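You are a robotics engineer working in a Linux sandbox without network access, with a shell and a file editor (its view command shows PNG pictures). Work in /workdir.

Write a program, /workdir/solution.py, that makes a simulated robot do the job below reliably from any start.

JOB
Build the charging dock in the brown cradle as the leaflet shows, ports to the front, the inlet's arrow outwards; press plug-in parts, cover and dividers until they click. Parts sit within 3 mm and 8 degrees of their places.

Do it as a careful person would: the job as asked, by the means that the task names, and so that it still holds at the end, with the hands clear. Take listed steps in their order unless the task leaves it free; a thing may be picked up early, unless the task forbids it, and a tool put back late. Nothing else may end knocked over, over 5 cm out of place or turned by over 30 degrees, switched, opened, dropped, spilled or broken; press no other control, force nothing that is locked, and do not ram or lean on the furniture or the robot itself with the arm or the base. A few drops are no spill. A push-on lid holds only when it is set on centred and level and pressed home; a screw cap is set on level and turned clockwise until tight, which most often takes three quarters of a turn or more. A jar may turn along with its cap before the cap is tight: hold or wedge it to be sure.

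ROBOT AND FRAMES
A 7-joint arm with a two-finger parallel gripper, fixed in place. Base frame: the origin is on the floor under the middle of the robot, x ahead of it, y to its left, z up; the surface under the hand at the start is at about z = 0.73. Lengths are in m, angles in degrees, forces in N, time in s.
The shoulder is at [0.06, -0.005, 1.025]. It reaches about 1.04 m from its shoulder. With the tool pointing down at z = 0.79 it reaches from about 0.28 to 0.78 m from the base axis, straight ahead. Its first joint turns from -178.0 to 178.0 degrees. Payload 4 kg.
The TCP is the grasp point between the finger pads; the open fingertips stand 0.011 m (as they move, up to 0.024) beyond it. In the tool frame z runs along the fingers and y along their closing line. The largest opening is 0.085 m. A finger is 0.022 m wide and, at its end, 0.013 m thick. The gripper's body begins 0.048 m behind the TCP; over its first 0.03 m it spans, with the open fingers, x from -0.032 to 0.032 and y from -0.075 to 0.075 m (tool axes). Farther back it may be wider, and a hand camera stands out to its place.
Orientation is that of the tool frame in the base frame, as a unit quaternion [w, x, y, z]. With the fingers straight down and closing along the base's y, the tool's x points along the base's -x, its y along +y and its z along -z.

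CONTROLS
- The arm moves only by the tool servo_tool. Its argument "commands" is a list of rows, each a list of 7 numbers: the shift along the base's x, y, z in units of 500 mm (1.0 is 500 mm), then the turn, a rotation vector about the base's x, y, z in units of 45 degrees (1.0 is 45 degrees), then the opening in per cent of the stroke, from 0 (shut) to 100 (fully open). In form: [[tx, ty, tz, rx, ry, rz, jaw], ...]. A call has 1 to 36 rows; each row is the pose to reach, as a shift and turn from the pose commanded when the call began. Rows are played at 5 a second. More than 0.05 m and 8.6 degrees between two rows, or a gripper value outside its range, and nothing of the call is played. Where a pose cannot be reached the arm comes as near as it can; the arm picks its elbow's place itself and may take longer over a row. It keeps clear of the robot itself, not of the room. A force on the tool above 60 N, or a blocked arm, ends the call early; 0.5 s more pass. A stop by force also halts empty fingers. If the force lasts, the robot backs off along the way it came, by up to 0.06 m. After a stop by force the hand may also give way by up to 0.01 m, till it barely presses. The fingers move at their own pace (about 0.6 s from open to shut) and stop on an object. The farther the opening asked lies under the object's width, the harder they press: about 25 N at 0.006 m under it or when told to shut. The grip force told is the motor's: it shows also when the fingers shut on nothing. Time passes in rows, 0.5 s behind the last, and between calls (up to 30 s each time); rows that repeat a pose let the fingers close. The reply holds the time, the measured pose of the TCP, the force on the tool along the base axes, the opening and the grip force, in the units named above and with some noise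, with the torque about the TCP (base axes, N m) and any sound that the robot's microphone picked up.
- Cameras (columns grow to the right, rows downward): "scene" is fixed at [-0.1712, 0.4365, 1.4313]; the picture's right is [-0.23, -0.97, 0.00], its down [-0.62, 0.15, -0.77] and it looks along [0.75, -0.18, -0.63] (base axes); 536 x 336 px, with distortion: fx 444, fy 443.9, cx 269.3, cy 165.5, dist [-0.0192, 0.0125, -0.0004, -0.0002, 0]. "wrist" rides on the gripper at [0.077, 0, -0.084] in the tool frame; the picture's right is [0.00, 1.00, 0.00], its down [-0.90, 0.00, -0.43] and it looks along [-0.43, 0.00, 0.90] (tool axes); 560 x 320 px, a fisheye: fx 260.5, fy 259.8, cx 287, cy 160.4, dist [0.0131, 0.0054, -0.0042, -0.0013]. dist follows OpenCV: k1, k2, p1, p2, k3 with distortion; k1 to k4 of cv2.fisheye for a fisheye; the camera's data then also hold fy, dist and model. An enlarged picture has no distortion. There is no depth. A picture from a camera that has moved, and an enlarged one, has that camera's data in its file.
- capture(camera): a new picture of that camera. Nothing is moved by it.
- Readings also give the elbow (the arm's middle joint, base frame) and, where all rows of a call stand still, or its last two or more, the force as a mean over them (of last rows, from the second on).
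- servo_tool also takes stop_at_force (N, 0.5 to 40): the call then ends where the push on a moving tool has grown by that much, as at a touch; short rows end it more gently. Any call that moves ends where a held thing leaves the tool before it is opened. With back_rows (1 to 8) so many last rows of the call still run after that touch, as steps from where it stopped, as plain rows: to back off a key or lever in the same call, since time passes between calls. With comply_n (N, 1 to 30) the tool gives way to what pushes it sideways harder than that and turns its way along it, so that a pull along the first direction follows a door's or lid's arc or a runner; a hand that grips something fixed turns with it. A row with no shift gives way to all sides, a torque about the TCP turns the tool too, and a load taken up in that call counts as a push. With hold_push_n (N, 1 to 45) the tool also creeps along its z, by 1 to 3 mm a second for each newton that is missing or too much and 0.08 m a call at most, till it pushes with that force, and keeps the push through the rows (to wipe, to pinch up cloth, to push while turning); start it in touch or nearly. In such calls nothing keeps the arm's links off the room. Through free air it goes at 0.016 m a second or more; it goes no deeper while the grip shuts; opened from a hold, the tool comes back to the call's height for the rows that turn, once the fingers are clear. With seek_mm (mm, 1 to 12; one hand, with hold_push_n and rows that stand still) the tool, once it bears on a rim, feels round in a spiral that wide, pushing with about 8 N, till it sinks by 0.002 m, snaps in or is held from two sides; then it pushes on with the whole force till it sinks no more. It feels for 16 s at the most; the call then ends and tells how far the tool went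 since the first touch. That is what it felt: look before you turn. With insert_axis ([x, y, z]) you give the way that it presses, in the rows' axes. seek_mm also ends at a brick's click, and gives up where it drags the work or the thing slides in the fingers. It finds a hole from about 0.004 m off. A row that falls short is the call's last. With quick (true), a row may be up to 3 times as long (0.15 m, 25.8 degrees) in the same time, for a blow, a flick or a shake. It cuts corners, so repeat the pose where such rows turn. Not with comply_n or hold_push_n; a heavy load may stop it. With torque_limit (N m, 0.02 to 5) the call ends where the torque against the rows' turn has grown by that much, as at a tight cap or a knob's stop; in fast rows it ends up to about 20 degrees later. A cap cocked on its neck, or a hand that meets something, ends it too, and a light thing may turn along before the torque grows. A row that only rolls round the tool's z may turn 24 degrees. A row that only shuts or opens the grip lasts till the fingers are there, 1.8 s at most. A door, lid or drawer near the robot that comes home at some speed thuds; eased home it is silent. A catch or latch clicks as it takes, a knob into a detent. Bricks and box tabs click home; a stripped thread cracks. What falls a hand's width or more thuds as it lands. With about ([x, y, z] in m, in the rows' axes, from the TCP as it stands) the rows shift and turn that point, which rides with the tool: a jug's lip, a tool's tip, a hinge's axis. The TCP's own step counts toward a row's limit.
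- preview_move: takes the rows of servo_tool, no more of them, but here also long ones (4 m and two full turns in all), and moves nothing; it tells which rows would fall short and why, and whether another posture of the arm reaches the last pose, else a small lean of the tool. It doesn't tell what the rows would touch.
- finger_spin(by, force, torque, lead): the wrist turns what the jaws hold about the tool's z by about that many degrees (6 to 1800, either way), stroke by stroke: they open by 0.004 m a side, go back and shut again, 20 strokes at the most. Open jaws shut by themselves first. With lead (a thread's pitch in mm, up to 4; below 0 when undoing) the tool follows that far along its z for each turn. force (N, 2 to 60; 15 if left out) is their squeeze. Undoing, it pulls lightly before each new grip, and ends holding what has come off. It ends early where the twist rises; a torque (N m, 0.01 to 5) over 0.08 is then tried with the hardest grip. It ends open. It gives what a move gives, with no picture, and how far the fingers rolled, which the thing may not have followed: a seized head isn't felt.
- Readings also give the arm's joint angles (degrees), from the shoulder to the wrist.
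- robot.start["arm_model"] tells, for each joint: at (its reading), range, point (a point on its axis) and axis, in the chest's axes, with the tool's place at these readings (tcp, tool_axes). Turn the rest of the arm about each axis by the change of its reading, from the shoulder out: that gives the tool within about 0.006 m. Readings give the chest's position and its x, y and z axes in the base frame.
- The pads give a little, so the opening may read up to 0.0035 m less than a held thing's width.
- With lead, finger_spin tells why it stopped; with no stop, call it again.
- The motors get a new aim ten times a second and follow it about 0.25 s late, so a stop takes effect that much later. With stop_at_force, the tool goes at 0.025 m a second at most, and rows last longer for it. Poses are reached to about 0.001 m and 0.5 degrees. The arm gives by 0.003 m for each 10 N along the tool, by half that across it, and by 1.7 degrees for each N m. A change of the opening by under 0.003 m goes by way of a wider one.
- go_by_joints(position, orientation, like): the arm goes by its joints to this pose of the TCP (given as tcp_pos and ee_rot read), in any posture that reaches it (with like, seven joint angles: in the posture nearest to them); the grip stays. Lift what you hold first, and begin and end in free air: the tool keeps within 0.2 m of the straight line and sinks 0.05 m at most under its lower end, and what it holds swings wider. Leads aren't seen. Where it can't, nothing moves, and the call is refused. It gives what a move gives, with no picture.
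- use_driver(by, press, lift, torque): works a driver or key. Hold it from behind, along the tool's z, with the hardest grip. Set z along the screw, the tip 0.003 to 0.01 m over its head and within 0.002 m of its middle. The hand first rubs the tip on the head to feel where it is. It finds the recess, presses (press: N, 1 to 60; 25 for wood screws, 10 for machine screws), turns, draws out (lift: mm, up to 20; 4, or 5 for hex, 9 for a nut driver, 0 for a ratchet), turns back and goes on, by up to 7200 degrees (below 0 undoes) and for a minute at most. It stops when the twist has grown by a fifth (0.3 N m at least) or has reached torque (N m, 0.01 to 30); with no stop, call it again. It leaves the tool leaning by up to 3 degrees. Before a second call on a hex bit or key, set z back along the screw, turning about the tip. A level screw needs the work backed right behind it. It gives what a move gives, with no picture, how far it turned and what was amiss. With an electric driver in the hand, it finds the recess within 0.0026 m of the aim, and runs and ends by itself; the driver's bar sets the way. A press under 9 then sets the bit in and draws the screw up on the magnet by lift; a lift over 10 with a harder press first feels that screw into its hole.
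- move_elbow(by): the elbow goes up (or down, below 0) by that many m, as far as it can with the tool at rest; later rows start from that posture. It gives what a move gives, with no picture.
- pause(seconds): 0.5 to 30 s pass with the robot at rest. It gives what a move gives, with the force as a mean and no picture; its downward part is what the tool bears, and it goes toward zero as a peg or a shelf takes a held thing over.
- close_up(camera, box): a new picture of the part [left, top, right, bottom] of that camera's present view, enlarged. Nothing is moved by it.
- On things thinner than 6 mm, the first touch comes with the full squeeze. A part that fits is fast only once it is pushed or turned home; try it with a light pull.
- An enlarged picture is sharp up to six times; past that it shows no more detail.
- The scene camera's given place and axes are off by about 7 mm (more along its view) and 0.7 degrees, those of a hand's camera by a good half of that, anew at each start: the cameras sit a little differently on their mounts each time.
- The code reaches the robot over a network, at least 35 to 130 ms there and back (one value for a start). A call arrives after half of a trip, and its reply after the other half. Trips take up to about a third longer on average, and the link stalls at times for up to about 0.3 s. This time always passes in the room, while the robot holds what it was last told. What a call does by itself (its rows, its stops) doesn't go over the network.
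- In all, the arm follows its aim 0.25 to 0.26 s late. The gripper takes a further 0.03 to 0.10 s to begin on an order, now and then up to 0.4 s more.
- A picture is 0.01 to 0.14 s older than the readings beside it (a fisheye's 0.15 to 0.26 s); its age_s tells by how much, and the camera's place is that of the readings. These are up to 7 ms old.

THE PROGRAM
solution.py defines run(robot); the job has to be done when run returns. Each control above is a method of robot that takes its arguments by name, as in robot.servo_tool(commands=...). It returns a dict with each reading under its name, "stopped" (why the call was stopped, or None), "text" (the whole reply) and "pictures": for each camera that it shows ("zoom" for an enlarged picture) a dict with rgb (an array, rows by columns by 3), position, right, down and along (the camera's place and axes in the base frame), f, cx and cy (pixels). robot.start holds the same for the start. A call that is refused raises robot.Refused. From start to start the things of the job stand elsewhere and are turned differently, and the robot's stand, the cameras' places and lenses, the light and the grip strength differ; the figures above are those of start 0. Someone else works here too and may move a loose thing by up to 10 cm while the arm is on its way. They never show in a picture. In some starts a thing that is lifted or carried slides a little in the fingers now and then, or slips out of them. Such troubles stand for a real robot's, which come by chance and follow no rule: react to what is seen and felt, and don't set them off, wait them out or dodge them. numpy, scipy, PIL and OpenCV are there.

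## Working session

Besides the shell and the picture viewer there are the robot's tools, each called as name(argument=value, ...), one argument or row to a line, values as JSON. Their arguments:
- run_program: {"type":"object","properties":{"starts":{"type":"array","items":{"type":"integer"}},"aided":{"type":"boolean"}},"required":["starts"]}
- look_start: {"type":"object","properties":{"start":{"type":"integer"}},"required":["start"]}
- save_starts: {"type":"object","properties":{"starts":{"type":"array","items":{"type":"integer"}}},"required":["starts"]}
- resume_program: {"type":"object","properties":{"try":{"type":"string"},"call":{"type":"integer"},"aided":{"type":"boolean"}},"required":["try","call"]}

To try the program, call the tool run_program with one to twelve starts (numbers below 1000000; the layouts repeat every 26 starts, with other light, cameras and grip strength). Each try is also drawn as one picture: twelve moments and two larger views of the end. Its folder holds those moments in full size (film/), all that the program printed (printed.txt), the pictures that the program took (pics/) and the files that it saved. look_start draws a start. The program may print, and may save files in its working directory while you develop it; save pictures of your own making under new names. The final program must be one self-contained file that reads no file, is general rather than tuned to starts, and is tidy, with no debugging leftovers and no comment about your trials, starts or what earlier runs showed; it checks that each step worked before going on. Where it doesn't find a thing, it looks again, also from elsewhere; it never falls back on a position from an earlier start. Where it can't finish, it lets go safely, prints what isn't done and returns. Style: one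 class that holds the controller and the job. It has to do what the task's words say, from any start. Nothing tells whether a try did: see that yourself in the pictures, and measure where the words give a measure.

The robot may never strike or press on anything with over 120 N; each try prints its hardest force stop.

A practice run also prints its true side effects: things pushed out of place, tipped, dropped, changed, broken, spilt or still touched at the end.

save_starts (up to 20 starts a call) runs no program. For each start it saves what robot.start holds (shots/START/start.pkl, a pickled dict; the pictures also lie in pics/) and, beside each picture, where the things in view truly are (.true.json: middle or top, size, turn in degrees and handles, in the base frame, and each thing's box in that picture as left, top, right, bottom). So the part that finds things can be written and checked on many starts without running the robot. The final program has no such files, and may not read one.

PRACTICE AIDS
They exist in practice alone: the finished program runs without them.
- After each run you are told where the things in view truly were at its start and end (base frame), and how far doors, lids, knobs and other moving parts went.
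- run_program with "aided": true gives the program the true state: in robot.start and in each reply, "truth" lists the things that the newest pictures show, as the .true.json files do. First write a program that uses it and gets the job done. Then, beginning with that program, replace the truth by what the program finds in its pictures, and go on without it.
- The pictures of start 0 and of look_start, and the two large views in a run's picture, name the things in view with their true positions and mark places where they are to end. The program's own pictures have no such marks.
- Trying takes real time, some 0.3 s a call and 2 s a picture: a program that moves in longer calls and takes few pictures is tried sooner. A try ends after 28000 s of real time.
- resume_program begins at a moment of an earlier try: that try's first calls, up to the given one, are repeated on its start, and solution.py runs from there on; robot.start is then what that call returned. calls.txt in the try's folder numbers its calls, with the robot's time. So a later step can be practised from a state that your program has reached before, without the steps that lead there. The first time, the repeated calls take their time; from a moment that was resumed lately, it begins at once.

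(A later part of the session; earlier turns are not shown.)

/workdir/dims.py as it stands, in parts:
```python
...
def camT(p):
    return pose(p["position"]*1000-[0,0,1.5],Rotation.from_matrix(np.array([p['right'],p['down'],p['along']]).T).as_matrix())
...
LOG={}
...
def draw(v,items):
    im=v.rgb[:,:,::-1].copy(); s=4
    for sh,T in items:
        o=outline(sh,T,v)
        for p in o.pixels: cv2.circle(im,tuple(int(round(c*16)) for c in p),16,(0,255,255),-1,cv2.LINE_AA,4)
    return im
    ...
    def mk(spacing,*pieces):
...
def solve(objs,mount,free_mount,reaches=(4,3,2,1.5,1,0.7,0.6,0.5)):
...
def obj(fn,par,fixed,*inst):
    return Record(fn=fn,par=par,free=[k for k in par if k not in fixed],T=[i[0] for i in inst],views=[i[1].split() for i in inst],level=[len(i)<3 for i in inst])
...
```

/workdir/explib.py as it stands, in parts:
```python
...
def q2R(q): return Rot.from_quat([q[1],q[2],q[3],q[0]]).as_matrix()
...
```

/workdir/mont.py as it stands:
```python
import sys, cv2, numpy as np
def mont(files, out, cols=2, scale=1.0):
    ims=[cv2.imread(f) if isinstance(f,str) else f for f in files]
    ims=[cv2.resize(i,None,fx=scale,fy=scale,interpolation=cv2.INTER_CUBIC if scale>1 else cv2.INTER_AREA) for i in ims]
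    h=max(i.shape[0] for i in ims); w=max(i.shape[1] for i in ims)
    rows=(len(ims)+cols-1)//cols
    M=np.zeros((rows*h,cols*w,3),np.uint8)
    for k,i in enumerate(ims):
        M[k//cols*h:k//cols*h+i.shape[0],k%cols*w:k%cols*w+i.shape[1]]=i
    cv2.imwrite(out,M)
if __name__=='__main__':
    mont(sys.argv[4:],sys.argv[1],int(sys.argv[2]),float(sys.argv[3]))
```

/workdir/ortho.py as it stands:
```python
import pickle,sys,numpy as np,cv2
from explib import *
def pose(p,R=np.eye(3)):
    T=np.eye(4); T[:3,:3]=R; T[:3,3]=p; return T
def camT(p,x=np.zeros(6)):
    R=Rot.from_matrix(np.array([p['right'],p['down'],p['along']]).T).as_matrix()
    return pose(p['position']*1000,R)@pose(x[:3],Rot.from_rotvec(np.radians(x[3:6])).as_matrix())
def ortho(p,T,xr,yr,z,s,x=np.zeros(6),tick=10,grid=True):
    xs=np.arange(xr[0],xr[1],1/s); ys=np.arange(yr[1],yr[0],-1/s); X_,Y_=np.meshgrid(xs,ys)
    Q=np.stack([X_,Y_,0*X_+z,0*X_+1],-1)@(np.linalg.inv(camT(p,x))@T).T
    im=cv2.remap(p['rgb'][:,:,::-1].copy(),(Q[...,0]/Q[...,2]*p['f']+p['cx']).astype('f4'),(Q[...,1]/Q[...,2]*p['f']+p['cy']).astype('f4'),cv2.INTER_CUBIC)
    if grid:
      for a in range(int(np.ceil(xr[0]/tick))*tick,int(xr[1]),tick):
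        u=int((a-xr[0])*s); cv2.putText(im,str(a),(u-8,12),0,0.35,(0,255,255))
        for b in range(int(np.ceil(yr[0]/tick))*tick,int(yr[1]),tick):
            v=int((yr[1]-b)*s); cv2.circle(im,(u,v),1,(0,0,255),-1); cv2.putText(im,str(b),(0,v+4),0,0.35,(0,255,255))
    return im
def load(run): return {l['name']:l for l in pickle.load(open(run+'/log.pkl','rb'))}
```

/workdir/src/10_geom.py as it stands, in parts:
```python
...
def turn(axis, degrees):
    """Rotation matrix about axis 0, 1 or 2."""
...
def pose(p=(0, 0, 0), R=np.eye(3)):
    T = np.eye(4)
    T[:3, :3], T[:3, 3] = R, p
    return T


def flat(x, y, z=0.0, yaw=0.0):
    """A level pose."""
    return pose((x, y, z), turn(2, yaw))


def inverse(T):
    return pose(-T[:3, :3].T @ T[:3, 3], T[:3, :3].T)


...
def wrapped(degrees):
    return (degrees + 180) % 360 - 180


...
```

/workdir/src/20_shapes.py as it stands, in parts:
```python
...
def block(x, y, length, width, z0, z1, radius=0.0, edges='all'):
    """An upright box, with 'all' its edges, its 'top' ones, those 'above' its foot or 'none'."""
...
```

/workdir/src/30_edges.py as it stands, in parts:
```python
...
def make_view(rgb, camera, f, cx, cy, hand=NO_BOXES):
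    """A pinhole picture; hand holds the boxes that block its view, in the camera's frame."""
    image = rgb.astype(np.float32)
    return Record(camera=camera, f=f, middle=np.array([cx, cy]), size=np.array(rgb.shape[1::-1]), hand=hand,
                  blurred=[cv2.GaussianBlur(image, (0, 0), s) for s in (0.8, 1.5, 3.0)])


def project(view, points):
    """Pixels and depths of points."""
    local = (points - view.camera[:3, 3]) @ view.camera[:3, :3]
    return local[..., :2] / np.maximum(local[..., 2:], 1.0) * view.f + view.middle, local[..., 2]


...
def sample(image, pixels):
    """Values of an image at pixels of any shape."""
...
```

View /workdir/tmp/a.png

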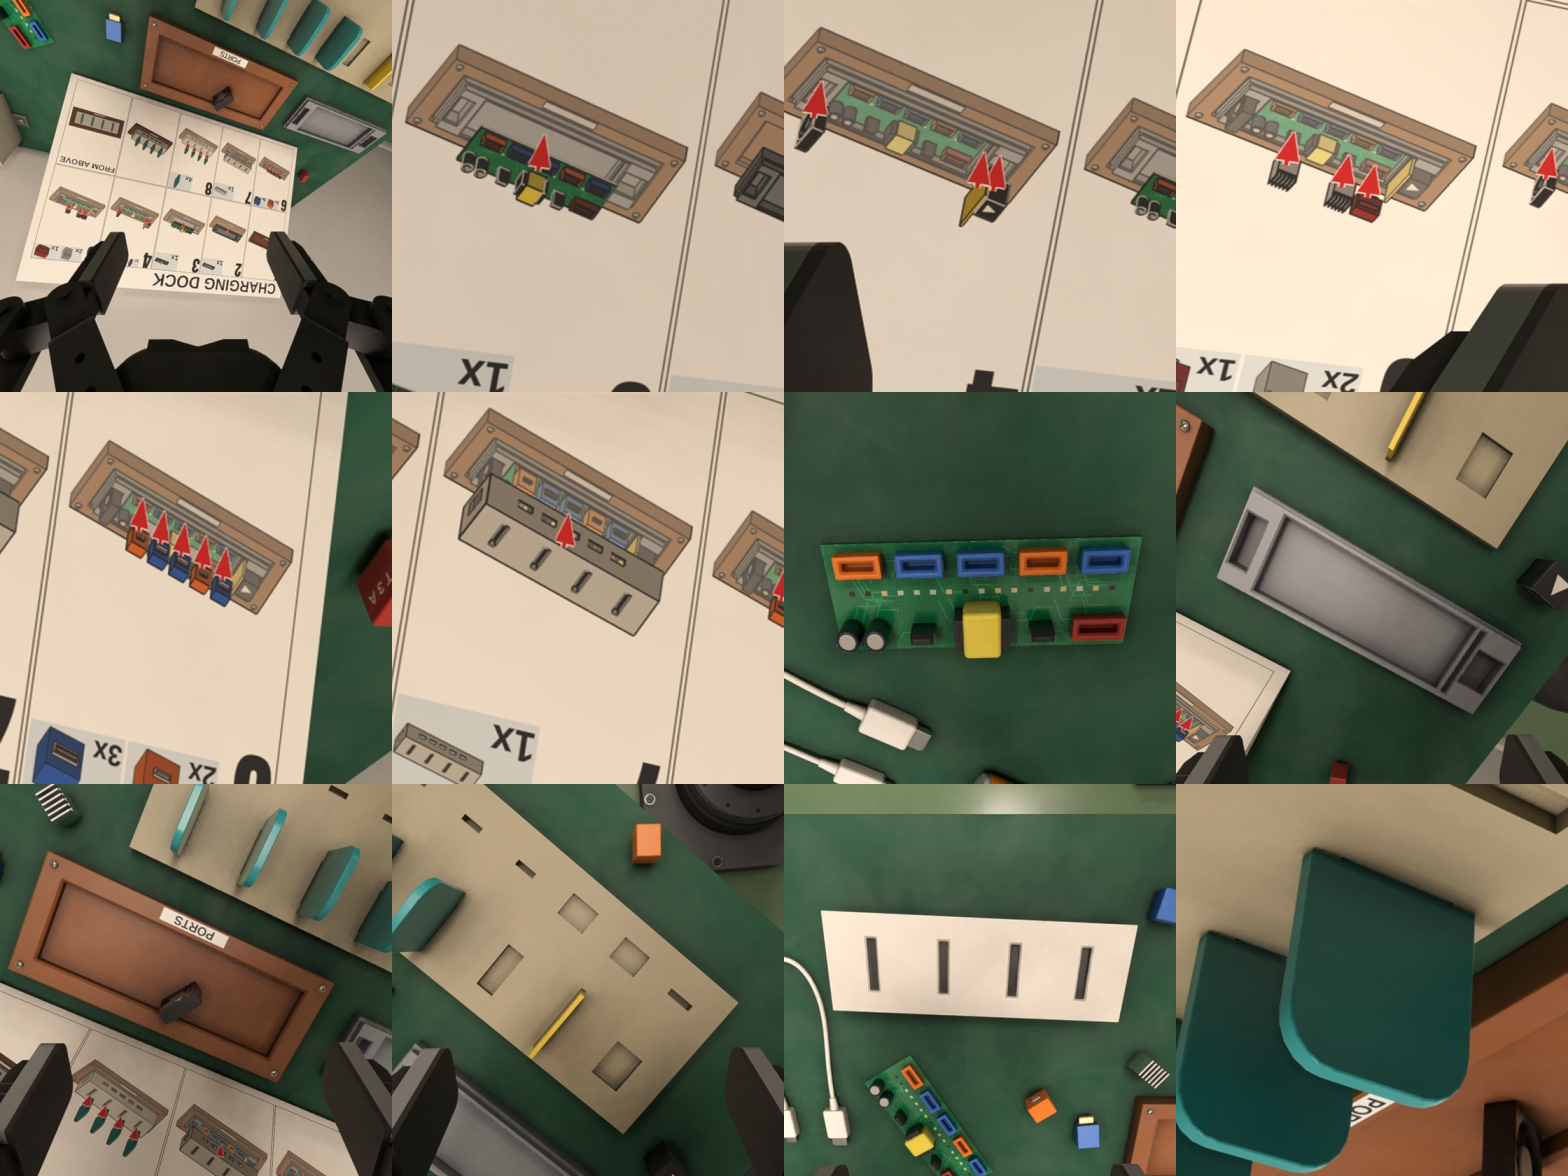

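View /workdir/tmp/b.png

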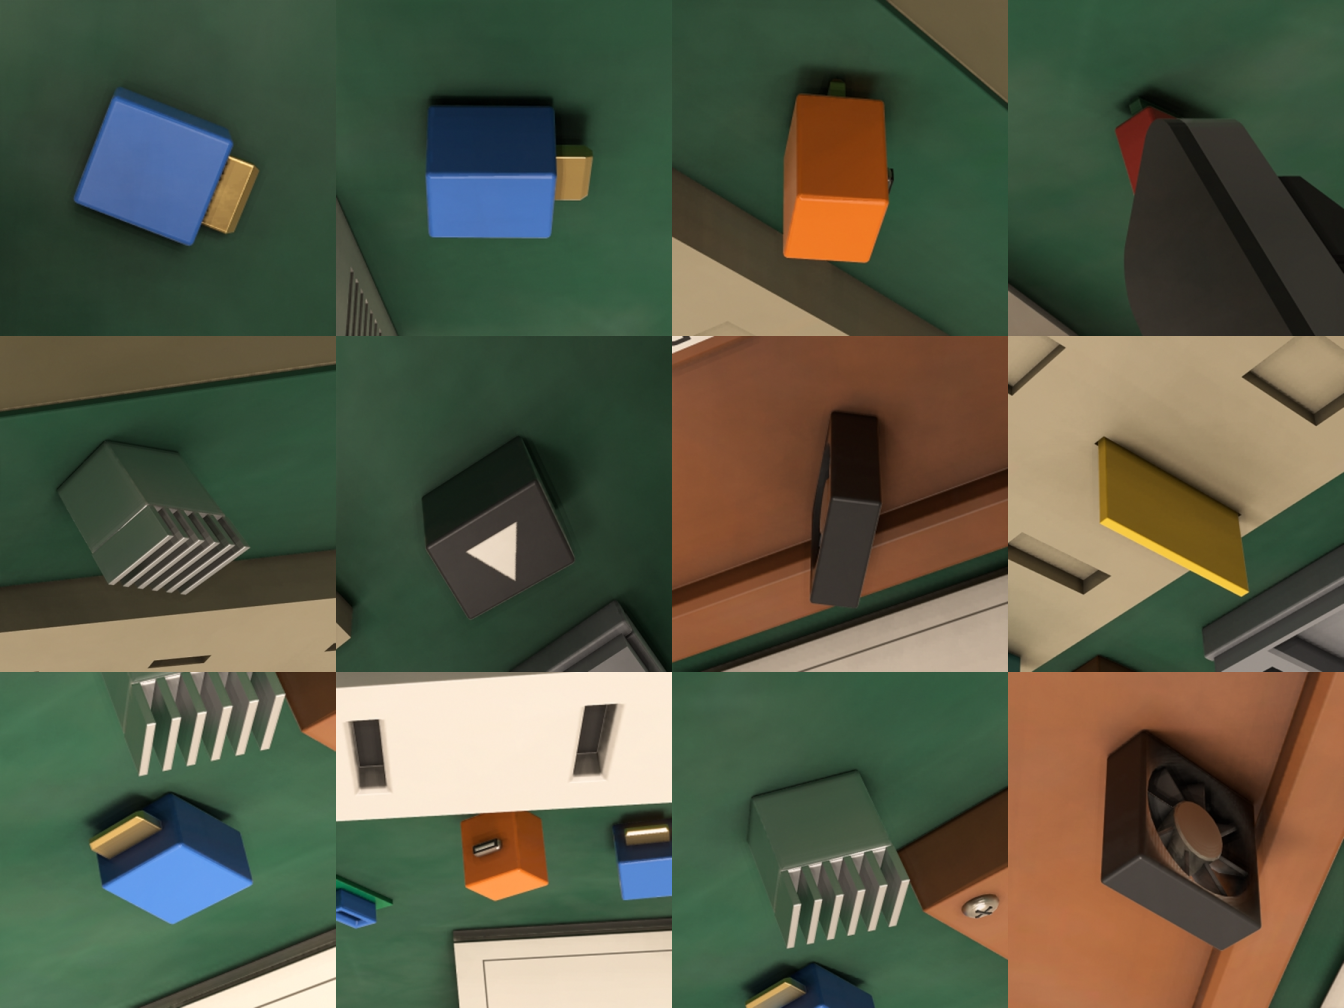

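```bash
cd /workdir; cut -c1-230 runs/008_start0/printed.txt | head -60; python3 mont.py tmp/a.png 4 0.75 $(for s in 1 3 6 7 8 11 13 15 16 17 18 26; do echo shots/$s/pics/000_scene.png; done)
```

```text
{'stopped': None, 'would fall short': 'row 1, 2 (row 1: joint 6, 7 at its end (1 is at the shoulder); short by 0.002 m and 41.0 degrees; another posture of the arm reaches the last pose)', 'pictures': {}}
would fall short: row 1, 2 (row 1: joint 6, 7 at its end (1 is at the shoulder); short by 0.002 m and 41.0 degrees; another posture of the arm reaches the last pose)
every row is in reach
would fall short: row 1, 2 (row 1: joint 4 at its end (1 is at the shoulder); short by 0.048 m and 0.0 degrees; no clear posture reaches the last pose from here)
move [0.5232 0.2604 0.88  ] err [ 0.4  1.6 -0.7] [ 0.04  0.11 -0.03] j [15.8, 41.5, -23.8, 81.7, 17.8, 60.6, 91.9] F [-1.1, -0.6, 0.2] w 0.0855 0.0 t 2.0
      [ 0.5  1.2 -0.4]      [ 0.5  1.2 -0.4]      [ 0.5  1.2 -0.4]4.832029819488525
move [0.5232 0.2604 0.83  ] err [ 2.3  1.2 -2.3] [0.19 0.17 0.08] j [16.1, 45.6, -22.6, 84.6, 19.6, 53.8, 90.8] F [-0.5, 0.2, -0.1] w 0.0855 0.0 t 6.2
      [ 2.3  0.8 -2. ]      [ 2.3  0.7 -2.1]      [ 2.3  0.7 -2.1]8.30843997001648
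move [0.5232 0.2604 0.828 ] err [ 1.6  0.8 -1.7] [0.19 0.17 0.08] j [16.2, 45.6, -22.6, 84.9, 19.7, 53.5, 90.7] F [0.8, 0.7, -0.5] w 0.0855 0.2 t 10.3
      [ 2.1  0.8 -1.3]      [ 2.1  0.8 -1.3]      [ 2.1  0.8 -1.3]11.641256093978882
move [0.5236 0.26   0.828 ] err [ 1.7  1.2 -1.3] [0.15 0.06 0.08] j [16.1, 45.6, -22.6, 84.8, 19.7, 53.5, 90.7] F [-0.4, -0.4, 0.1] w 0.0855 0.0 t 14.3
      [ 1.7  1.2 -1.3]      [ 1.7  1.2 -1.3]      [ 1.7  1.2 -1.3]14.99831223487854
move [0.5239 0.2597 0.828 ] err [ 1.   0.2 -0.5] [0.15 0.06 0.08] j [16.0, 45.4, -22.6, 84.9, 19.7, 53.6, 90.8] F [0.1, 0.1, -0.4] w 0.0855 0.1 t 18.3
      [ 1.   0.3 -0.5]      [ 1.   0.3 -0.5]      [ 1.   0.3 -0.5]17.670169830322266
move [0.5236 0.2593 0.828 ] err [ 1.  -0.2 -0.6] [0.15 0.06 0.08] j [15.9, 45.4, -22.7, 85.1, 19.7, 53.5, 90.8] F [-0.5, -0.5, -0.2] w 0.0855 0.0 t 22.4
      [ 1.1 -0.  -0.5]      [ 1.1 -0.  -0.5]      [ 1.  -0.  -0.5]21.378215551376343
move [0.5232 0.259  0.828 ] err [ 0.2  0.2 -0.4] [0.15 0.06 0.08] j [16.0, 45.3, -22.7, 85.3, 19.7, 53.4, 90.7] F [0.2, -0.1, 0.5] w 0.0855 0.1 t 26.4
      [ 0.4  0.2 -0.3]      [ 0.4  0.2 -0.3]      [ 0.4  0.2 -0.3]25.04813575744629
move [0.6639 0.1182 0.88  ] err [ 0.5  0.3 -0.7] [-0.08  0.08 -0.08] j [5.7, 50.6, -12.3, 59.9, 10.2, 70.6, 73.0] F [-0.8, -0.3, -1.6] w 0.0855 0.0 t 31.5
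      [ 0.5  0.3 -0.2]      [ 0.5  0.3 -0.3]      [ 0.5  0.3 -0.3]28.997794151306152
move [0.6639 0.1182 0.83  ] err [ 0.6 -1.1  1.1] [-0.24 -0.08 -0.08] j [5.5, 53.4, -12.0, 63.5, 10.8, 64.1, 72.4] F [0.2, 0.3, 0.4] w 0.0855 0.1 t 36.5
      [ 0.9 -0.9  1.8]      [ 0.8 -0.9  1.7]      [ 0.8 -0.9  1.7]32.72544479370117
{'stopped': None, 'text': 'taken', 'taken': ''}
go [0.8118 0.1395 0.841 ] err [ 0.2  0.4 -0.1] [-0.01  0.15 -0.11] j [11.8, 75.0, -3.5, 12.9, 7.7, 84.0, 152.2] dq [-0.  1. -4. -1.  3.  1. -0.] t 44.6
go [0.5749 0.1054 0.8522] err [-0.6  0.3 -0.3] [-0.15 -0.32 -0.19] j [23.7, 32.1, 0.0, 118.7, 87.6, 21.0, 59.1] dq [ 0.  0.  0.  0.  1.  0. -1.] t 51.5
go [0.5916 0.0103 0.8522] err [0.3 0.3 0.3] [-0.03 -0.11 -0.17] j [-14.0, 33.7, -1.2, 114.8, -75.1, 25.1, -63.8] dq [-1.  0. -1.  0. -0. -1.  0.] t 62.3
go [0.6614 0.2014 0.8564] err [ 0.   0.4 -0.2] [-0.1  -0.1  -0.05] j [9.9, 64.8, -1.8, 35.9, -15.2, 91.1, 125.5] dq [-0.  0. -2.  0.  2. -0. -0.] t 74.2
go [0.5783 0.3956 0.8369] err [-0.5  0.6  0.1] [-0.08 -0.17 -0.16] j [48.9, 55.4, 0.7, 62.1, 27.1, 62.4, 83.6] dq [ 0.  0.  1.  0. -0. -0.  0.] t 78.8
go [0.4832 0.3597 0.8876] err [-0.2 -0.3  0.2] [-0.17 -0.05 -0.08] j [37.9, 32.7, 0.3, 95.2, -7.6, 37.5, 22.7] dq [ 0. -0.  0.  0. -0.  0.  0.] t 84.0
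cannot look [0.50835891 0.63018229 0.742     ] -25 55 0.2
go [0.4911 0.5931 0.8298] err [-0.4 -0.4  0. ] [-0.12  0.19  0.34] j [58.7, 56.6, 15.6, 59.9, -23.8, 47.7, -153.3] dq [ 0. -0.  1.  0. -2.  1.  1.] t 94.8
go [0.3558 0.4747 0.8224] err [-0.2  0.1  0.2] [-0.18  0.06  0.06] j [43.6, 41.3, -1.0, 101.1, -50.4, 32.8, -77.2] dq [-1.  0. -1. -0.  1. -0. -1.] t 100.7
go [0.6384 0.324  0.8369] err [ 0.6 -0.   0.1] [-0.01  0.11  0.02] j [18.4, 61.7, 1.1, 48.0, -26.2, 75.3, -75.0] dq [ 0.  0.  1. -0. -1.  0.  1.] t 105.2
115.4984221458435
```

View /workdir/tmp/a.png

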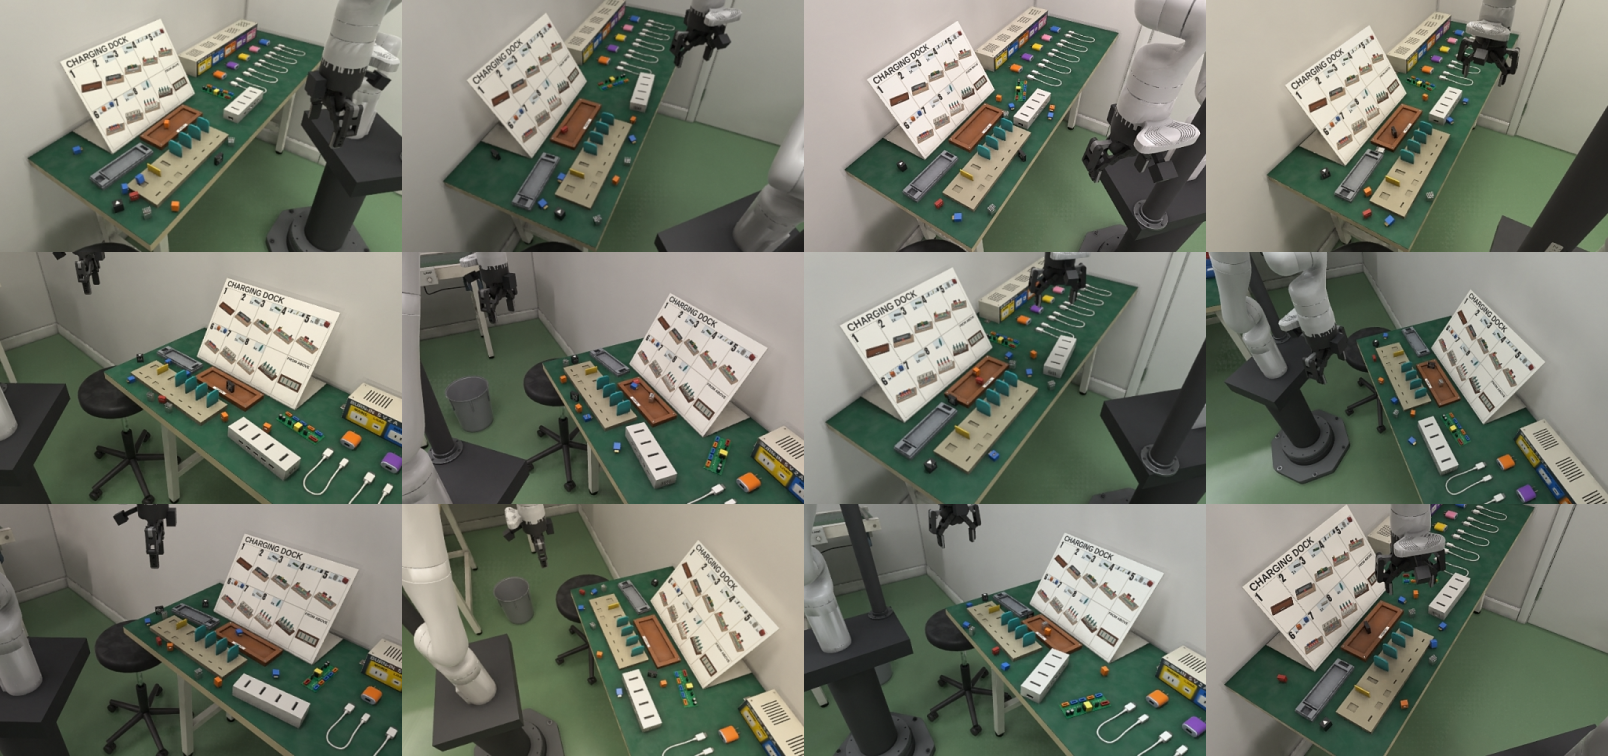

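```bash
cd /workdir; cat > t2.py <<'E'
from dims import *
from mont import mont
st=pickle.load(open('shots/0/start.pkl','rb')); print(st.keys()); print(st['arm_model']); print({k:v for k,v in st['pictures']['scene'].items() if k!='rgb'})
m=pickle.load(open('tmp/mount.pkl','rb'))
for s in (0,1,3,6,7,8,11,13,15,16,17,18):
    st=pickle.load(open(f'shots/{s}/start.pkl','rb')); p=st['pictures']['scene']
    w=[x for x in json.load(open(f'shots/{s}/pics/000_scene.true.json'))['things'] if x['name']=='insulating wall'][0]
    Ws=flat(w['centre'][0]*1000,w['centre'][1]*1000,730,w['yaw'])
    K=np.array([[p['f'],0,p['cx']],[0,p['fy'],p['cy']],[0,0,1]]); rgb=cv2.undistort(p['rgb'],K,np.array(p['dist']))
    v=make_view(rgb,inverse(Ws)@camT(p),p['f'],p['cx'],p['cy']); v.nominal=v.camera@inverse(m); v.rgb=rgb; LOG['s%d'%s]=v
def leaf(mk,p): return mk(6,block(0,p.W/2,p.L,p.W,-3,0,0,'top'))
o=obj(leaf,dict(L=420,W=297),[],(pose((210,160,3),turn(0,55)),'5leaf 8leafr 5cradle 5cradle2 s0 s1 s3 s6 s7 s8 s11 s13 s15 s16',0))
solve([o],m,False,(25,20,15,10,8,6,4,3,2,2))
mont([cv2.resize(draw(LOG[k],[(o.shape,o.T[0])]),(536,400)) for k in '5leaf 8leafr s0 s1 s7 s8 s11 s17 s18'.split()],'tmp/a.png',3,0.9)
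E
python3 t2.py
```

```text
dict_keys(['stopped', 'text', 't', 'tcp_pos', 'ee_rot', 'ft_force', 'moment', 'width', 'gripper_force', 'joint angles', 'elbow', 'chest position', 'chest axes', 'pictures', 'arm_model'])
{'at': [-2.35, 31.32, -38.53, 79.63, 19.52, 75.74, 143.11], 'range': [[-175.0, 175.0], [-126.0, 126.0], [-175.0, 175.0], [2.0, 145.0], [-175.0, 175.0], [-117.0, 117.0], [-175.0, 175.0]], 'point': [[0.06, 0.0, -0.1284], [0.0598, -0.0054, 0.0], [0.1688, -0.0162, 0.1797], [0.2749, -0.0156, 0.3615], [0.4333, 0.1108, 0.3122], [0.5153, 0.1725, 0.2862], [0.5152, 0.1727, 0.1187]], 'axis': [[0.0, 0.0, 1.0], [0.0409, 0.9992, 0.0], [-0.5194, 0.0213, -0.8543], [-0.4997, 0.8034, 0.3239], [-0.7753, -0.5816, 0.2462], [-0.6, 0.8, 0.0], [-0.0001, 0.0, 1.0]], 'slides': [False, False, False, False, False, False, False], 'tcp': [0.5153, 0.1727, -0.0233], 'tool_axes': [[-1.0, 0.0003, -0.0001], [0.0003, 1.0, 0.0], [0.0001, 0.0, -1.0]]}
{'position': array([-0.1712,  0.4365,  1.4313]), 'right': array([-0.2331, -0.9725,  0.    ]), 'down': array([-0.6173,  0.148 , -0.7727]), 'along': array([ 0.7514, -0.1801, -0.6348]), 'f': 444.0, 'cx': 269.3, 'cy': 165.5, 'fy': 443.9, 'dist': array([-0.0192,  0.0125, -0.0004, -0.0002,  0.    ]), 'model': 'radial', 'age_s': 0.07}
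mount [-0.5   0.3  -1.57] [0.035 0.037 0.17 ] [0. 0. 0. 0. 0. 0.]
leaf {'L': '418.6?', 'W': '295.1?'}
     [205.83 164.02   4.22] -0.24 59.1 [0.61, 0.58, 0.7, 0.72, 0.28, 0.29, 0.07, 0.24, 0.58, 0.3, 0.26, 0.13, 0.14, 0.4]
```

View /workdir/tmp/a.png

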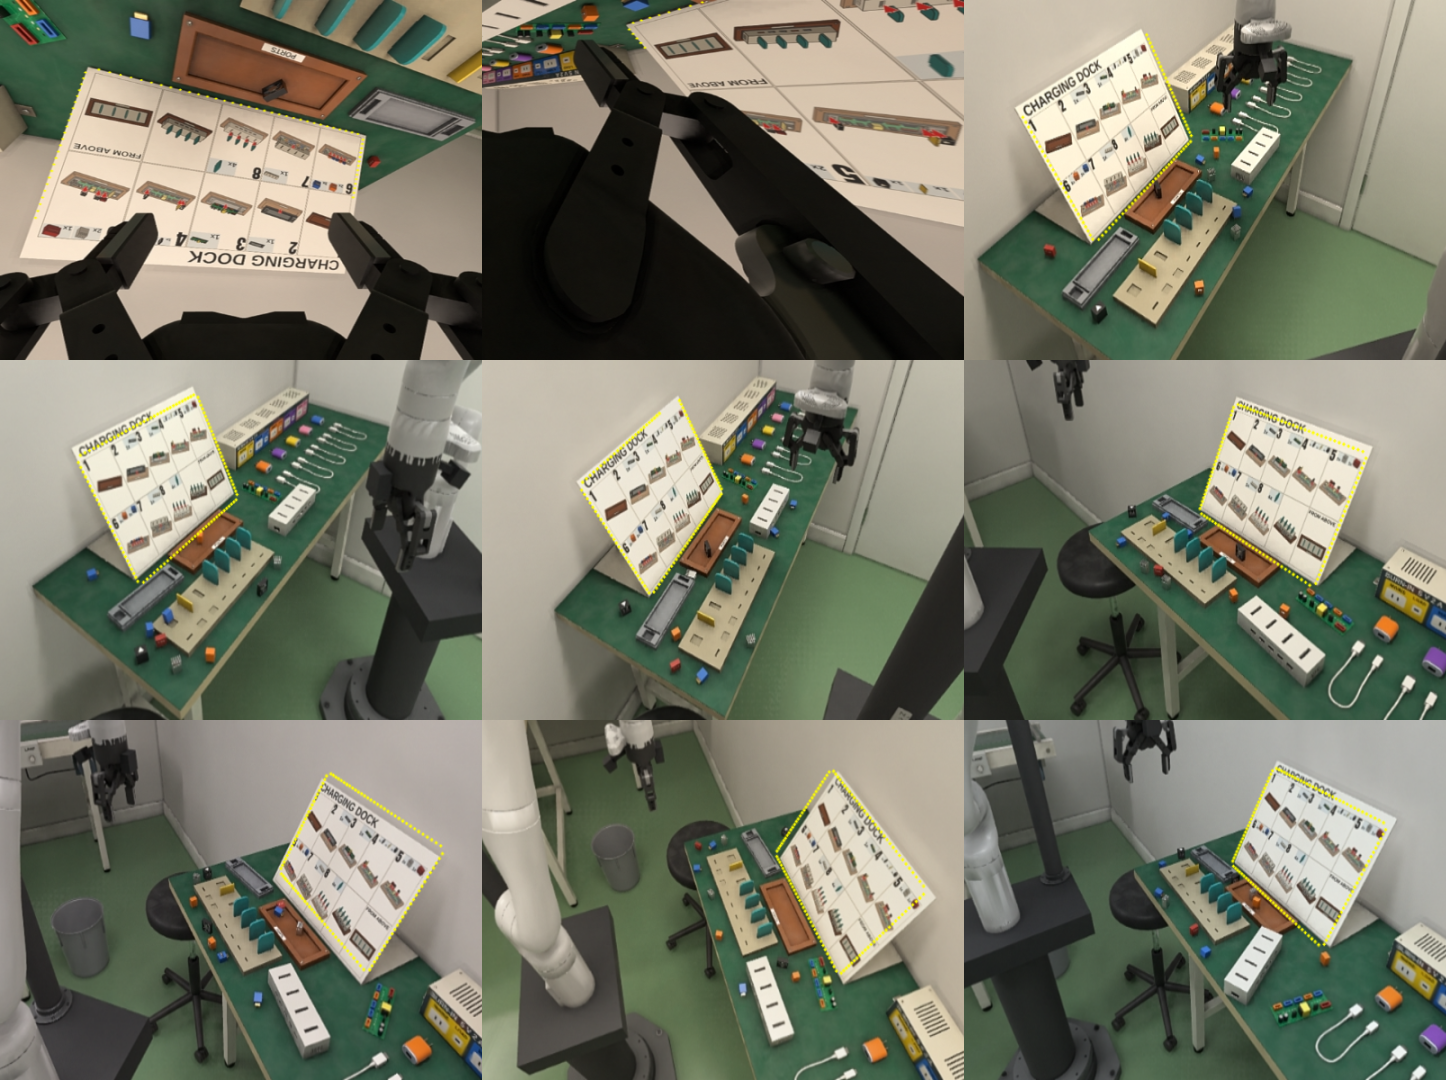

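```bash
cd /workdir; cat > t3.py <<'E'
from ortho import *
from mont import mont
L=load('runs/007_start0'); ims=[]
for k in ('side','side0','front100','front20'):
    l=L[k]; T=pose(np.array(l['tcp'])*1000,q2R(l['q'])); p=l['pic']; c=np.linalg.inv(T)@camT(p); print(k,c[:3,3].round(),p['f'])
    if k.startswith('side'): P=T@pose((0,0,0),np.array([[1,0,0],[0,0,-1],[0,1,0]]).T); ims.append(ortho(p,P,(-110,130),(-40,200),0,2.8,tick=20))
    else: P=T@pose((0,0,0),np.array([[0,1,0],[0,0,-1],[-1,0,0]]).T); ims.append(ortho(p,P,(-120,120),(-40,200),0,2.8,tick=20))
mont(ims,'tmp/a.png',2,0.9)
E
python3 t3.py
```

```text
side [   1. -709.  -38.] 1051.1
side0 [   1. -709.  -38.] 2924.4
front100 [708.   0. -39.] 1549.1
front20 [708.   0. -39.] 1549.1
```

View /workdir/tmp/a.png

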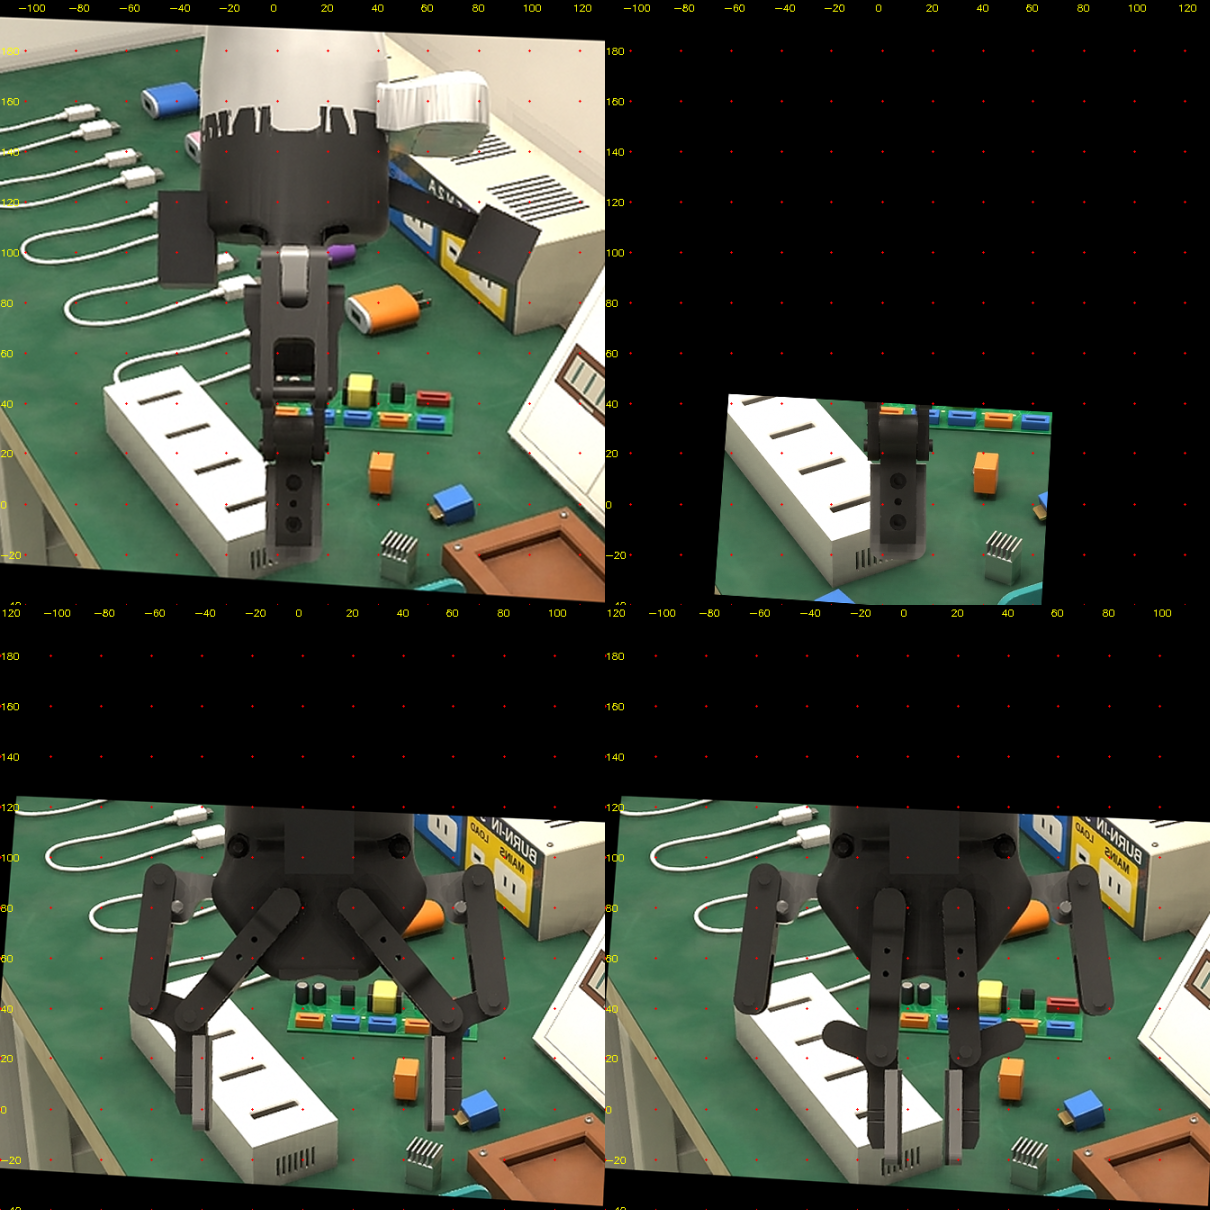

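```bash
cd /workdir; cat > t3.py <<'E'
from ortho import *
for s in list(range(0,20,2))+[26,27]:
    st=pickle.load(open(f'shots/{s}/start.pkl','rb')); p=st['pictures']['wrist']; T=pose(np.array(st['tcp_pos'])*1000,q2R(st['ee_rot'])); c=np.linalg.inv(T)@camT(p)
    m=st['arm_model']; P=np.array(m['point'])*1000
    print(s,c[:3,3].round(1),c[:3,2].round(3),c[:3,0].round(3),p['f'],p['fy'],p['cx'],p['cy'],p['dist'],p['rgb'].shape,st['pictures']['scene']['rgb'].shape,P[0],st['chest position'],np.round(st['chest axes'][0],3),m['range'][0])
E
python3 t3.py; sed -n 1,12p runs/008_start0/calls.txt | cut -c1-200; grep -i -m3 "stop" runs/00[3-7]*/printed.txt | cut -c1-400
```

```text
0 [ 77.   -0.1 -85.6] [-0.432 -0.     0.902] [-0.  1.  0.] 260.5 259.8 287.0 160.4 [ 0.0131  0.0054 -0.0042 -0.0013] (320, 560, 3) (336, 536, 3) [  60.     0.  -128.4] [0.0001, 0.0002, 1.0247] [ 1. -0.  0.] [-175.0, 175.0]
2 [ 77.1  -0.1 -85.6] [-0.43   0.     0.903] [-0.  1. -0.] 260.5 259.8 287.0 160.4 [ 0.0131  0.0054 -0.0042 -0.0013] (320, 560, 3) (336, 536, 3) [  60.     0.  -128.4] [0.0001, 0.0, 1.0248] [ 1. -0.  0.] [-175.0, 175.0]
4 [ 76.8   0.5 -85.7] [-0.429 -0.001  0.903] [-0.002  1.     0.   ] 260.5 259.8 287.0 160.4 [ 0.0131  0.0054 -0.0042 -0.0013] (320, 560, 3) (336, 536, 3) [  60.     0.  -128.4] [0.0, -0.0001, 1.0249] [ 1. -0.  0.] [-175.0, 175.0]
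6 [ 76.9   0.8 -85.5] [-0.431  0.002  0.902] [ 0.001  1.    -0.001] 260.5 259.8 287.0 160.4 [ 0.0131  0.0054 -0.0042 -0.0013] (320, 560, 3) (336, 536, 3) [  60.     0.  -128.4] [0.0003, 0.0, 1.0248] [ 1. -0.  0.] [-175.0, 175.0]
8 [ 76.9  -0.1 -85.3] [-0.43   0.003  0.903] [ 0.     1.    -0.003] 260.5 259.8 287.0 160.4 [ 0.0131  0.0054 -0.0042 -0.0013] (320, 560, 3) (336, 536, 3) [  60.     0.  -128.4] [-0.0001, 0.0001, 1.0248] [ 1. -0.  0.] [-175.0, 175.0]
10 [ 76.4  -0.1 -85.8] [-0.43  -0.     0.903] [-0.001  1.     0.   ] 260.5 259.8 287.0 160.4 [ 0.0131  0.0054 -0.0042 -0.0013] (320, 560, 3) (336, 536, 3) [  60.     0.  -128.4] [-0.0002, 0.0002, 1.0248] [ 1. -0.  0.] [-175.0, 175.0]
12 [ 77.2  -0.2 -85.4] [-0.43  -0.001  0.903] [-0.001  1.     0.001] 260.5 259.8 287.0 160.4 [ 0.0131  0.0054 -0.0042 -0.0013] (320, 560, 3) (336, 536, 3) [  60.     0.  -128.4] [0.0, -0.0001, 1.0248] [ 1. -0.  0.] [-175.0, 175.0]
14 [ 76.4  -0.2 -85.3] [-0.431 -0.001  0.903] [-0.002  1.     0.   ] 260.5 259.8 287.0 160.4 [ 0.0131  0.0054 -0.0042 -0.0013] (320, 560, 3) (336, 536, 3) [  60.     0.  -128.4] [0.0001, -0.0, 1.0249] [ 1. -0.  0.] [-175.0, 175.0]
16 [ 77.2   0.  -85.4] [-0.431  0.001  0.902] [-0.     1.    -0.001] 260.5 259.8 287.0 160.4 [ 0.0131  0.0054 -0.0042 -0.0013] (320, 560, 3) (336, 536, 3) [  60.     0.  -128.4] [0.0002, 0.0001, 1.0247] [ 1. -0.  0.] [-175.0, 175.0]
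18 [ 77.2  -0.4 -85.7] [-0.43  -0.001  0.903] [0.    1.    0.001] 260.5 259.8 287.0 160.4 [ 0.0131  0.0054 -0.0042 -0.0013] (320, 560, 3) (336, 536, 3) [  60.     0.  -128.4] [-0.0001, -0.0, 1.0248] [1. 0. 0.] [-175.0, 175.0]
26 [ 76.6  -0.1 -85.3] [-0.431 -0.     0.903] [-0.  1.  0.] 260.5 259.8 287.0 160.4 [ 0.0131  0.0054 -0.0042 -0.0013] (320, 560, 3) (336, 536, 3) [  60.     0.  -128.4] [0.0, 0.0001, 1.0248] [ 1. -0.  0.] [-175.0, 175.0]
27 [ 76.7   0.4 -86.2] [-0.43   0.     0.903] [0.001 1.    0.   ] 260.5 259.8 287.0 160.4 [ 0.0131  0.0054 -0.0042 -0.0013] (320, 560, 3) (336, 536, 3) [  60.     0.  -128.4] [0.0, 0.0001, 1.0248] [1. 0. 0.] [-175.0, 175.0]
1 0.1 s preview_move
2 0.1 s preview_move
3 0.2 s preview_move
4 2.0 s servo_tool
5 3.1 s pause
6 4.2 s pause
7 5.2 s pause
8 6.2 s servo_tool
9 7.3 s pause
10 8.4 s pause
11 9.5 s pause
12 10.3 s servo_tool
runs/004_start0/printed.txt:['stopped', 'text', 't', 'tcp_pos', 'ee_rot', 'ft_force', 'moment', 'width', 'gripper_force', 'joint angles', 'elbow', "joints allow a turn about the tool's z of", 'chest position', 'chest axes', 'truth', 'pictures'] []
runs/007_start0/printed.txt:STOP stopped in row 9: the force on the tool changed by as much as was asked; the commanded pose now lies on the row's line, as far along as the tool got
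runs/007_start0/printed.txt:stopped in row 9: the force on the tool changed by as much as was asked; the commanded pose now lies on the row's line, as far along as the tool got
runs/007_start0/printed.txt:STOP stopped in row 8: the force on the tool changed by as much as was asked; the commanded pose now lies on the row's line, as far along as the tool got
```

```bash
cd /workdir; cat > src/15_arm.py <<'E'


# ---------------------------------------------------------------- arm and hand

UPPER_ARM, FOREARM, WRIST_TO_TCP = 420.8, 314.3, 309.5
SWIVELS = np.array([0.0, 12, -12, 25, -25, 40, -40])
CAMERA_AXES = np.array([[0, 1, 0], [-0.9019, 0, -0.4319], [-0.4319, 0, 0.9019]]).T
CAMERA_ON_TOOL = pose((77, 0, -84), Rotation.from_matrix(CAMERA_AXES).as_matrix())
STROKE = 85.0


def turns(axis, degrees):
    """Rotation matrices about axis 0, 1 or 2, for an array of angles."""
    c, s = np.cos(np.radians(degrees)), np.sin(np.radians(degrees))
    i, j = (axis + 1) % 3, (axis + 2) % 3
    R = np.zeros(np.shape(degrees) + (3, 3))
    R[..., axis, axis], R[..., i, i], R[..., i, j], R[..., j, i], R[..., j, j] = 1, c, -s, s, c
    return R


def pointing(heading, pitch):
    """The tool's axes, with the camera behind it and the fingers pitched from straight down towards the heading."""
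    return turn(2, heading) @ turn(1, -pitch) @ np.diag([-1.0, 1, -1])


def tool_at(arm, q):
    """The tool's pose at these joint angles, leaving out the links' small sideways offsets."""
    upper = turn(2, q[0]) @ turn(1, q[1])
    lower = upper @ turn(2, -q[2]) @ turn(1, q[3])
    R = lower @ turn(2, -q[4]) @ turn(1, q[5]) @ turn(2, 180 - q[6])
    return pose(arm.shoulder + UPPER_ARM * upper[:, 2] + FOREARM * lower[:, 2] + WRIST_TO_TCP * R[:, 2], R)


def postures(arm, tools):
    """Joint angles for tool poses, one set for each elbow swivel and wrist flip, and the strain of each set."""
    tools = np.reshape(tools, (-1, 4, 4))
    wrist = tools[:, :3, 3] - WRIST_TO_TCP * tools[:, :3, 2] - arm.shoulder
    reach = np.linalg.norm(wrist, axis=1)

    def angle(cosine):
        return np.degrees(np.arccos(np.clip(cosine, -1, 1)))

    def euler(R):
        return (np.degrees(np.arctan2(R[..., 1, 2], R[..., 0, 2])), angle(R[..., 2, 2]),
                -np.degrees(np.arctan2(R[..., 2, 1], -R[..., 2, 0])))

    elbow = angle((reach ** 2 - UPPER_ARM ** 2 - FOREARM ** 2) / (2 * UPPER_ARM * FOREARM))[:, None]
    inner = angle((UPPER_ARM ** 2 + reach ** 2 - FOREARM ** 2) / (2 * UPPER_ARM * reach))[:, None]
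    line = turns(2, np.degrees(np.arctan2(wrist[:, 1], wrist[:, 0]))) @ turns(1, angle(wrist[:, 2] / reach))
    upper = line[:, None] @ turns(2, SWIVELS) @ turns(1, -inner)
    hand = (upper @ turns(1, elbow)).swapaxes(-1, -2) @ tools[:, None, :3, :3] @ turn(2, 180)
    q = np.stack([*euler(upper), elbow + 0 * SWIVELS, *euler(hand)], -1)
    q = np.concatenate([q, wrapped(q * (1, 1, 1, 1, 1, -1, 1) + (0, 0, 0, 0, 180, 0, 180))], 1)
    room = np.minimum(q - arm.limits[:, 0], arm.limits[:, 1] - q)
    room[..., 3] = np.minimum(q[..., 3] - 10, arm.limits[3, 1] - q[..., 3])
    room = np.concatenate([room, np.abs(q[..., 5:6]) - 6, np.abs(q[..., 1:2])], -1)
    strain = np.maximum(20 - room, 0).sum(-1) / 15 + np.tile(np.abs(SWIVELS), 2) / 40 + np.abs(q[..., 4]) / 150
    fit = (room.min(-1) > 5) & (np.hypot(wrist[:, 0], wrist[:, 1]) > 230)[:, None]
    return q, np.where(fit, strain, np.inf)


def strain_of(arm, tools):
    """How hard it is to hold each pose; infinite where it is out of reach."""
    return postures(arm, tools)[1].min(1)


def tip_of(opening):
    """How far the fingertips stand beyond the TCP."""
    return 24.2 - 57.15 + np.sqrt(57.15 ** 2 - (opening / 2 - 6.2) ** 2)


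def span(x, y, z):
    """A box from its ranges."""
    return box(np.mean([x, y, z], 1), np.abs(np.diff([x, y, z])[:, 0]))


PALM = np.vstack([span((-20, 20), (-76, 76), (-100, -33)), span((-32, 32), (-75, 75), (-78, -48)),
                  span((-45, 45), (-46, 46), (-360, -98)), span((38, 99), (-18, 18), (-130, -84)),
                  span((-55, -30), (-25, 25), (-123, -82)), span((38, 80), (-48, 48), (-170, -135))])


def finger_boxes(opening, shut_to=None):
    """The room that the fingers take while they go from one opening to a smaller one."""
    shut_to = opening if shut_to is None else shut_to
    a, b, tip, back = shut_to / 2, opening / 2, max(tip_of(shut_to), tip_of(opening)), tip_of(opening)
    return np.vstack([span((-wide, wide), (side * a, side * (b + thick)), depth) for side in (-1, 1)
                      for wide, thick, depth in ((11, 8, (tip - 6, tip)), (11, 13.5, (back - 38, tip - 5)),
                                                 (20, 33, (back - 60, tip - 37)))])


def hand_boxes(opening, shut_to=None):
    return np.vstack([finger_boxes(opening, shut_to), PALM])
E
cat > t3.py <<'E'
import pickle,json
for f in ('10_geom','15_arm','20_shapes','30_edges'): exec(open(f'src/{f}.py').read())
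for s in list(range(0,20))+[26,27]:
    st=pickle.load(open(f'shots/{s}/start.pkl','rb')); p=st['pictures']['scene']
    arm=Record(shoulder=np.array([60,0,1024.7]),limits=np.array(st['arm_model']['range']))
    q=st['ee_rot']; T=pose(np.array(st['tcp_pos'])*1000,Rotation.from_quat([*q[1:],q[0]]).as_matrix())
    Q,c=postures(arm,T); err=max(np.abs(tool_at(arm,x)-T).max() for x in Q[0])
    w=[x for x in json.load(open(f'shots/{s}/pics/000_scene.true.json'))['things'] if x['name']=='insulating wall'][0]
    Ws=flat(w['centre'][0]*1000,w['centre'][1]*1000,730,w['yaw'])
    v=make_view(p['rgb'],inverse(Ws)@pose(p['position']*1000,np.array([p['right'],p['down'],p['along']]).T),p['f'],p['cx'],p['cy'])
    def col(x,y,z,a,b):
        g=np.stack(np.meshgrid(np.linspace(x-a,x+a,20),np.linspace(y-b,y+b,9),[z]),-1).reshape(-1,3)
        c=np.median(sample(v.blurred[0],project(v,g)[0]),0); return '%4.0f %5.2f %5.2f |'%(c[1],np.log(c[0]/c[1]),np.log(c[2]/c[1]))
    print(s,round(err,3),(tool_at(arm,st['joint angles'])-T)[:3,3].round(),col(204,101,12,80,20),col(60,-40,14,100,20),col(100,-110,0,200,10),col(204,230,120,150,10))
E
python3 t3.py
```

```text
0 285.295 [ 7.  2. -4.]   89  0.46 -0.45 |  184  0.09 -0.24 |   97 -0.46 -0.30 |  221  0.02 -0.08 |
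1 263.391 [ 2. -0. -1.]   90  0.42 -0.41 |  169  0.05 -0.21 |   95 -0.43 -0.27 |  229  0.02 -0.08 |
2 244.204 [ -1. -15.  -9.]   94  0.38 -0.36 |  167  0.03 -0.15 |   96 -0.51 -0.22 |  224 -0.00 -0.04 |
3 244.496 [ -3. -12. -10.]   75  0.43 -0.40 |  142  0.06 -0.20 |   74 -0.48 -0.25 |  179  0.01 -0.05 |
4 265.781 [ 2. -0.  0.]   75  0.43 -0.44 |  143  0.08 -0.25 |   75 -0.52 -0.30 |  187  0.02 -0.08 |
5 278.759 [ 9.  1. -6.]   91  0.40 -0.34 |  161  0.04 -0.16 |   84 -0.47 -0.21 |  200 -0.02 -0.02 |
6 263.791 [-1. 10. -3.]   92  0.47 -0.39 |  170  0.08 -0.16 |   94 -0.48 -0.23 |  220  0.04 -0.03 |
7 273.662 [ 1. -0. -1.]   86  0.45 -0.42 |  164  0.07 -0.22 |   91 -0.48 -0.29 |  210  0.02 -0.08 |
8 278.487 [ 1. -1. -1.]   89  0.46 -0.47 |  170  0.06 -0.22 |   93 -0.59 -0.29 |  205 -0.00 -0.05 |
9 249.16 [12. -1. -5.]   71  0.36 -0.28 |  158  0.05 -0.18 |   87 -0.50 -0.25 |  191 -0.01 -0.05 |
10 264.958 [ 9.  1. -4.]   86  0.42 -0.31 |  163  0.07 -0.12 |   88 -0.47 -0.17 |  198  0.03 -0.00 |
11 277.66 [ 1.  1. -1.]   75  0.39 -0.29 |  124  0.10 -0.20 |   70 -0.34 -0.24 |  209  0.04 -0.04 |
12 268.332 [ 1. -1. -1.]  100  0.42 -0.39 |  177  0.03 -0.18 |   96 -0.54 -0.22 |  251 -0.01 -0.05 |
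13 274.048 [ 2. -1.  0.]   82  0.43 -0.38 |  158  0.03 -0.18 |   86 -0.55 -0.23 |  214  0.01 -0.05 |
14 260.367 [ 1. -0. -1.]   85  0.45 -0.40 |  153  0.06 -0.17 |   84 -0.52 -0.22 |  195  0.03 -0.04 |
15 264.111 [-8. -0.  2.]   73  0.40 -0.37 |  134  0.03 -0.20 |   70 -0.54 -0.24 |  197  0.01 -0.05 |
16 265.264 [ 7.  0. -2.]   67  0.47 -0.42 |  123  0.08 -0.21 |   64 -0.51 -0.26 |  177  0.03 -0.05 |
17 263.615 [ 2. -0. -1.]   96  0.47 -0.47 |  171  0.09 -0.24 |   96 -0.47 -0.31 |  201  0.03 -0.09 |
18 266.826 [ 1. -1. -0.]   84  0.44 -0.40 |  155  0.03 -0.17 |   86 -0.58 -0.21 |  208 -0.01 -0.01 |
19 256.166 [-4. -1.  1.]   90  0.44 -0.38 |  162  0.05 -0.17 |   86 -0.52 -0.22 |  219  0.02 -0.04 |
26 277.006 [ 4.  0. -2.]   68  0.43 -0.35 |  119  0.07 -0.20 |   68 -0.50 -0.23 |  178  0.02 -0.04 |
27 239.214 [ -1. -15.  -8.]   73  0.47 -0.44 |  149  0.11 -0.26 |   84 -0.35 -0.33 |  198  0.08 -0.13 |
```

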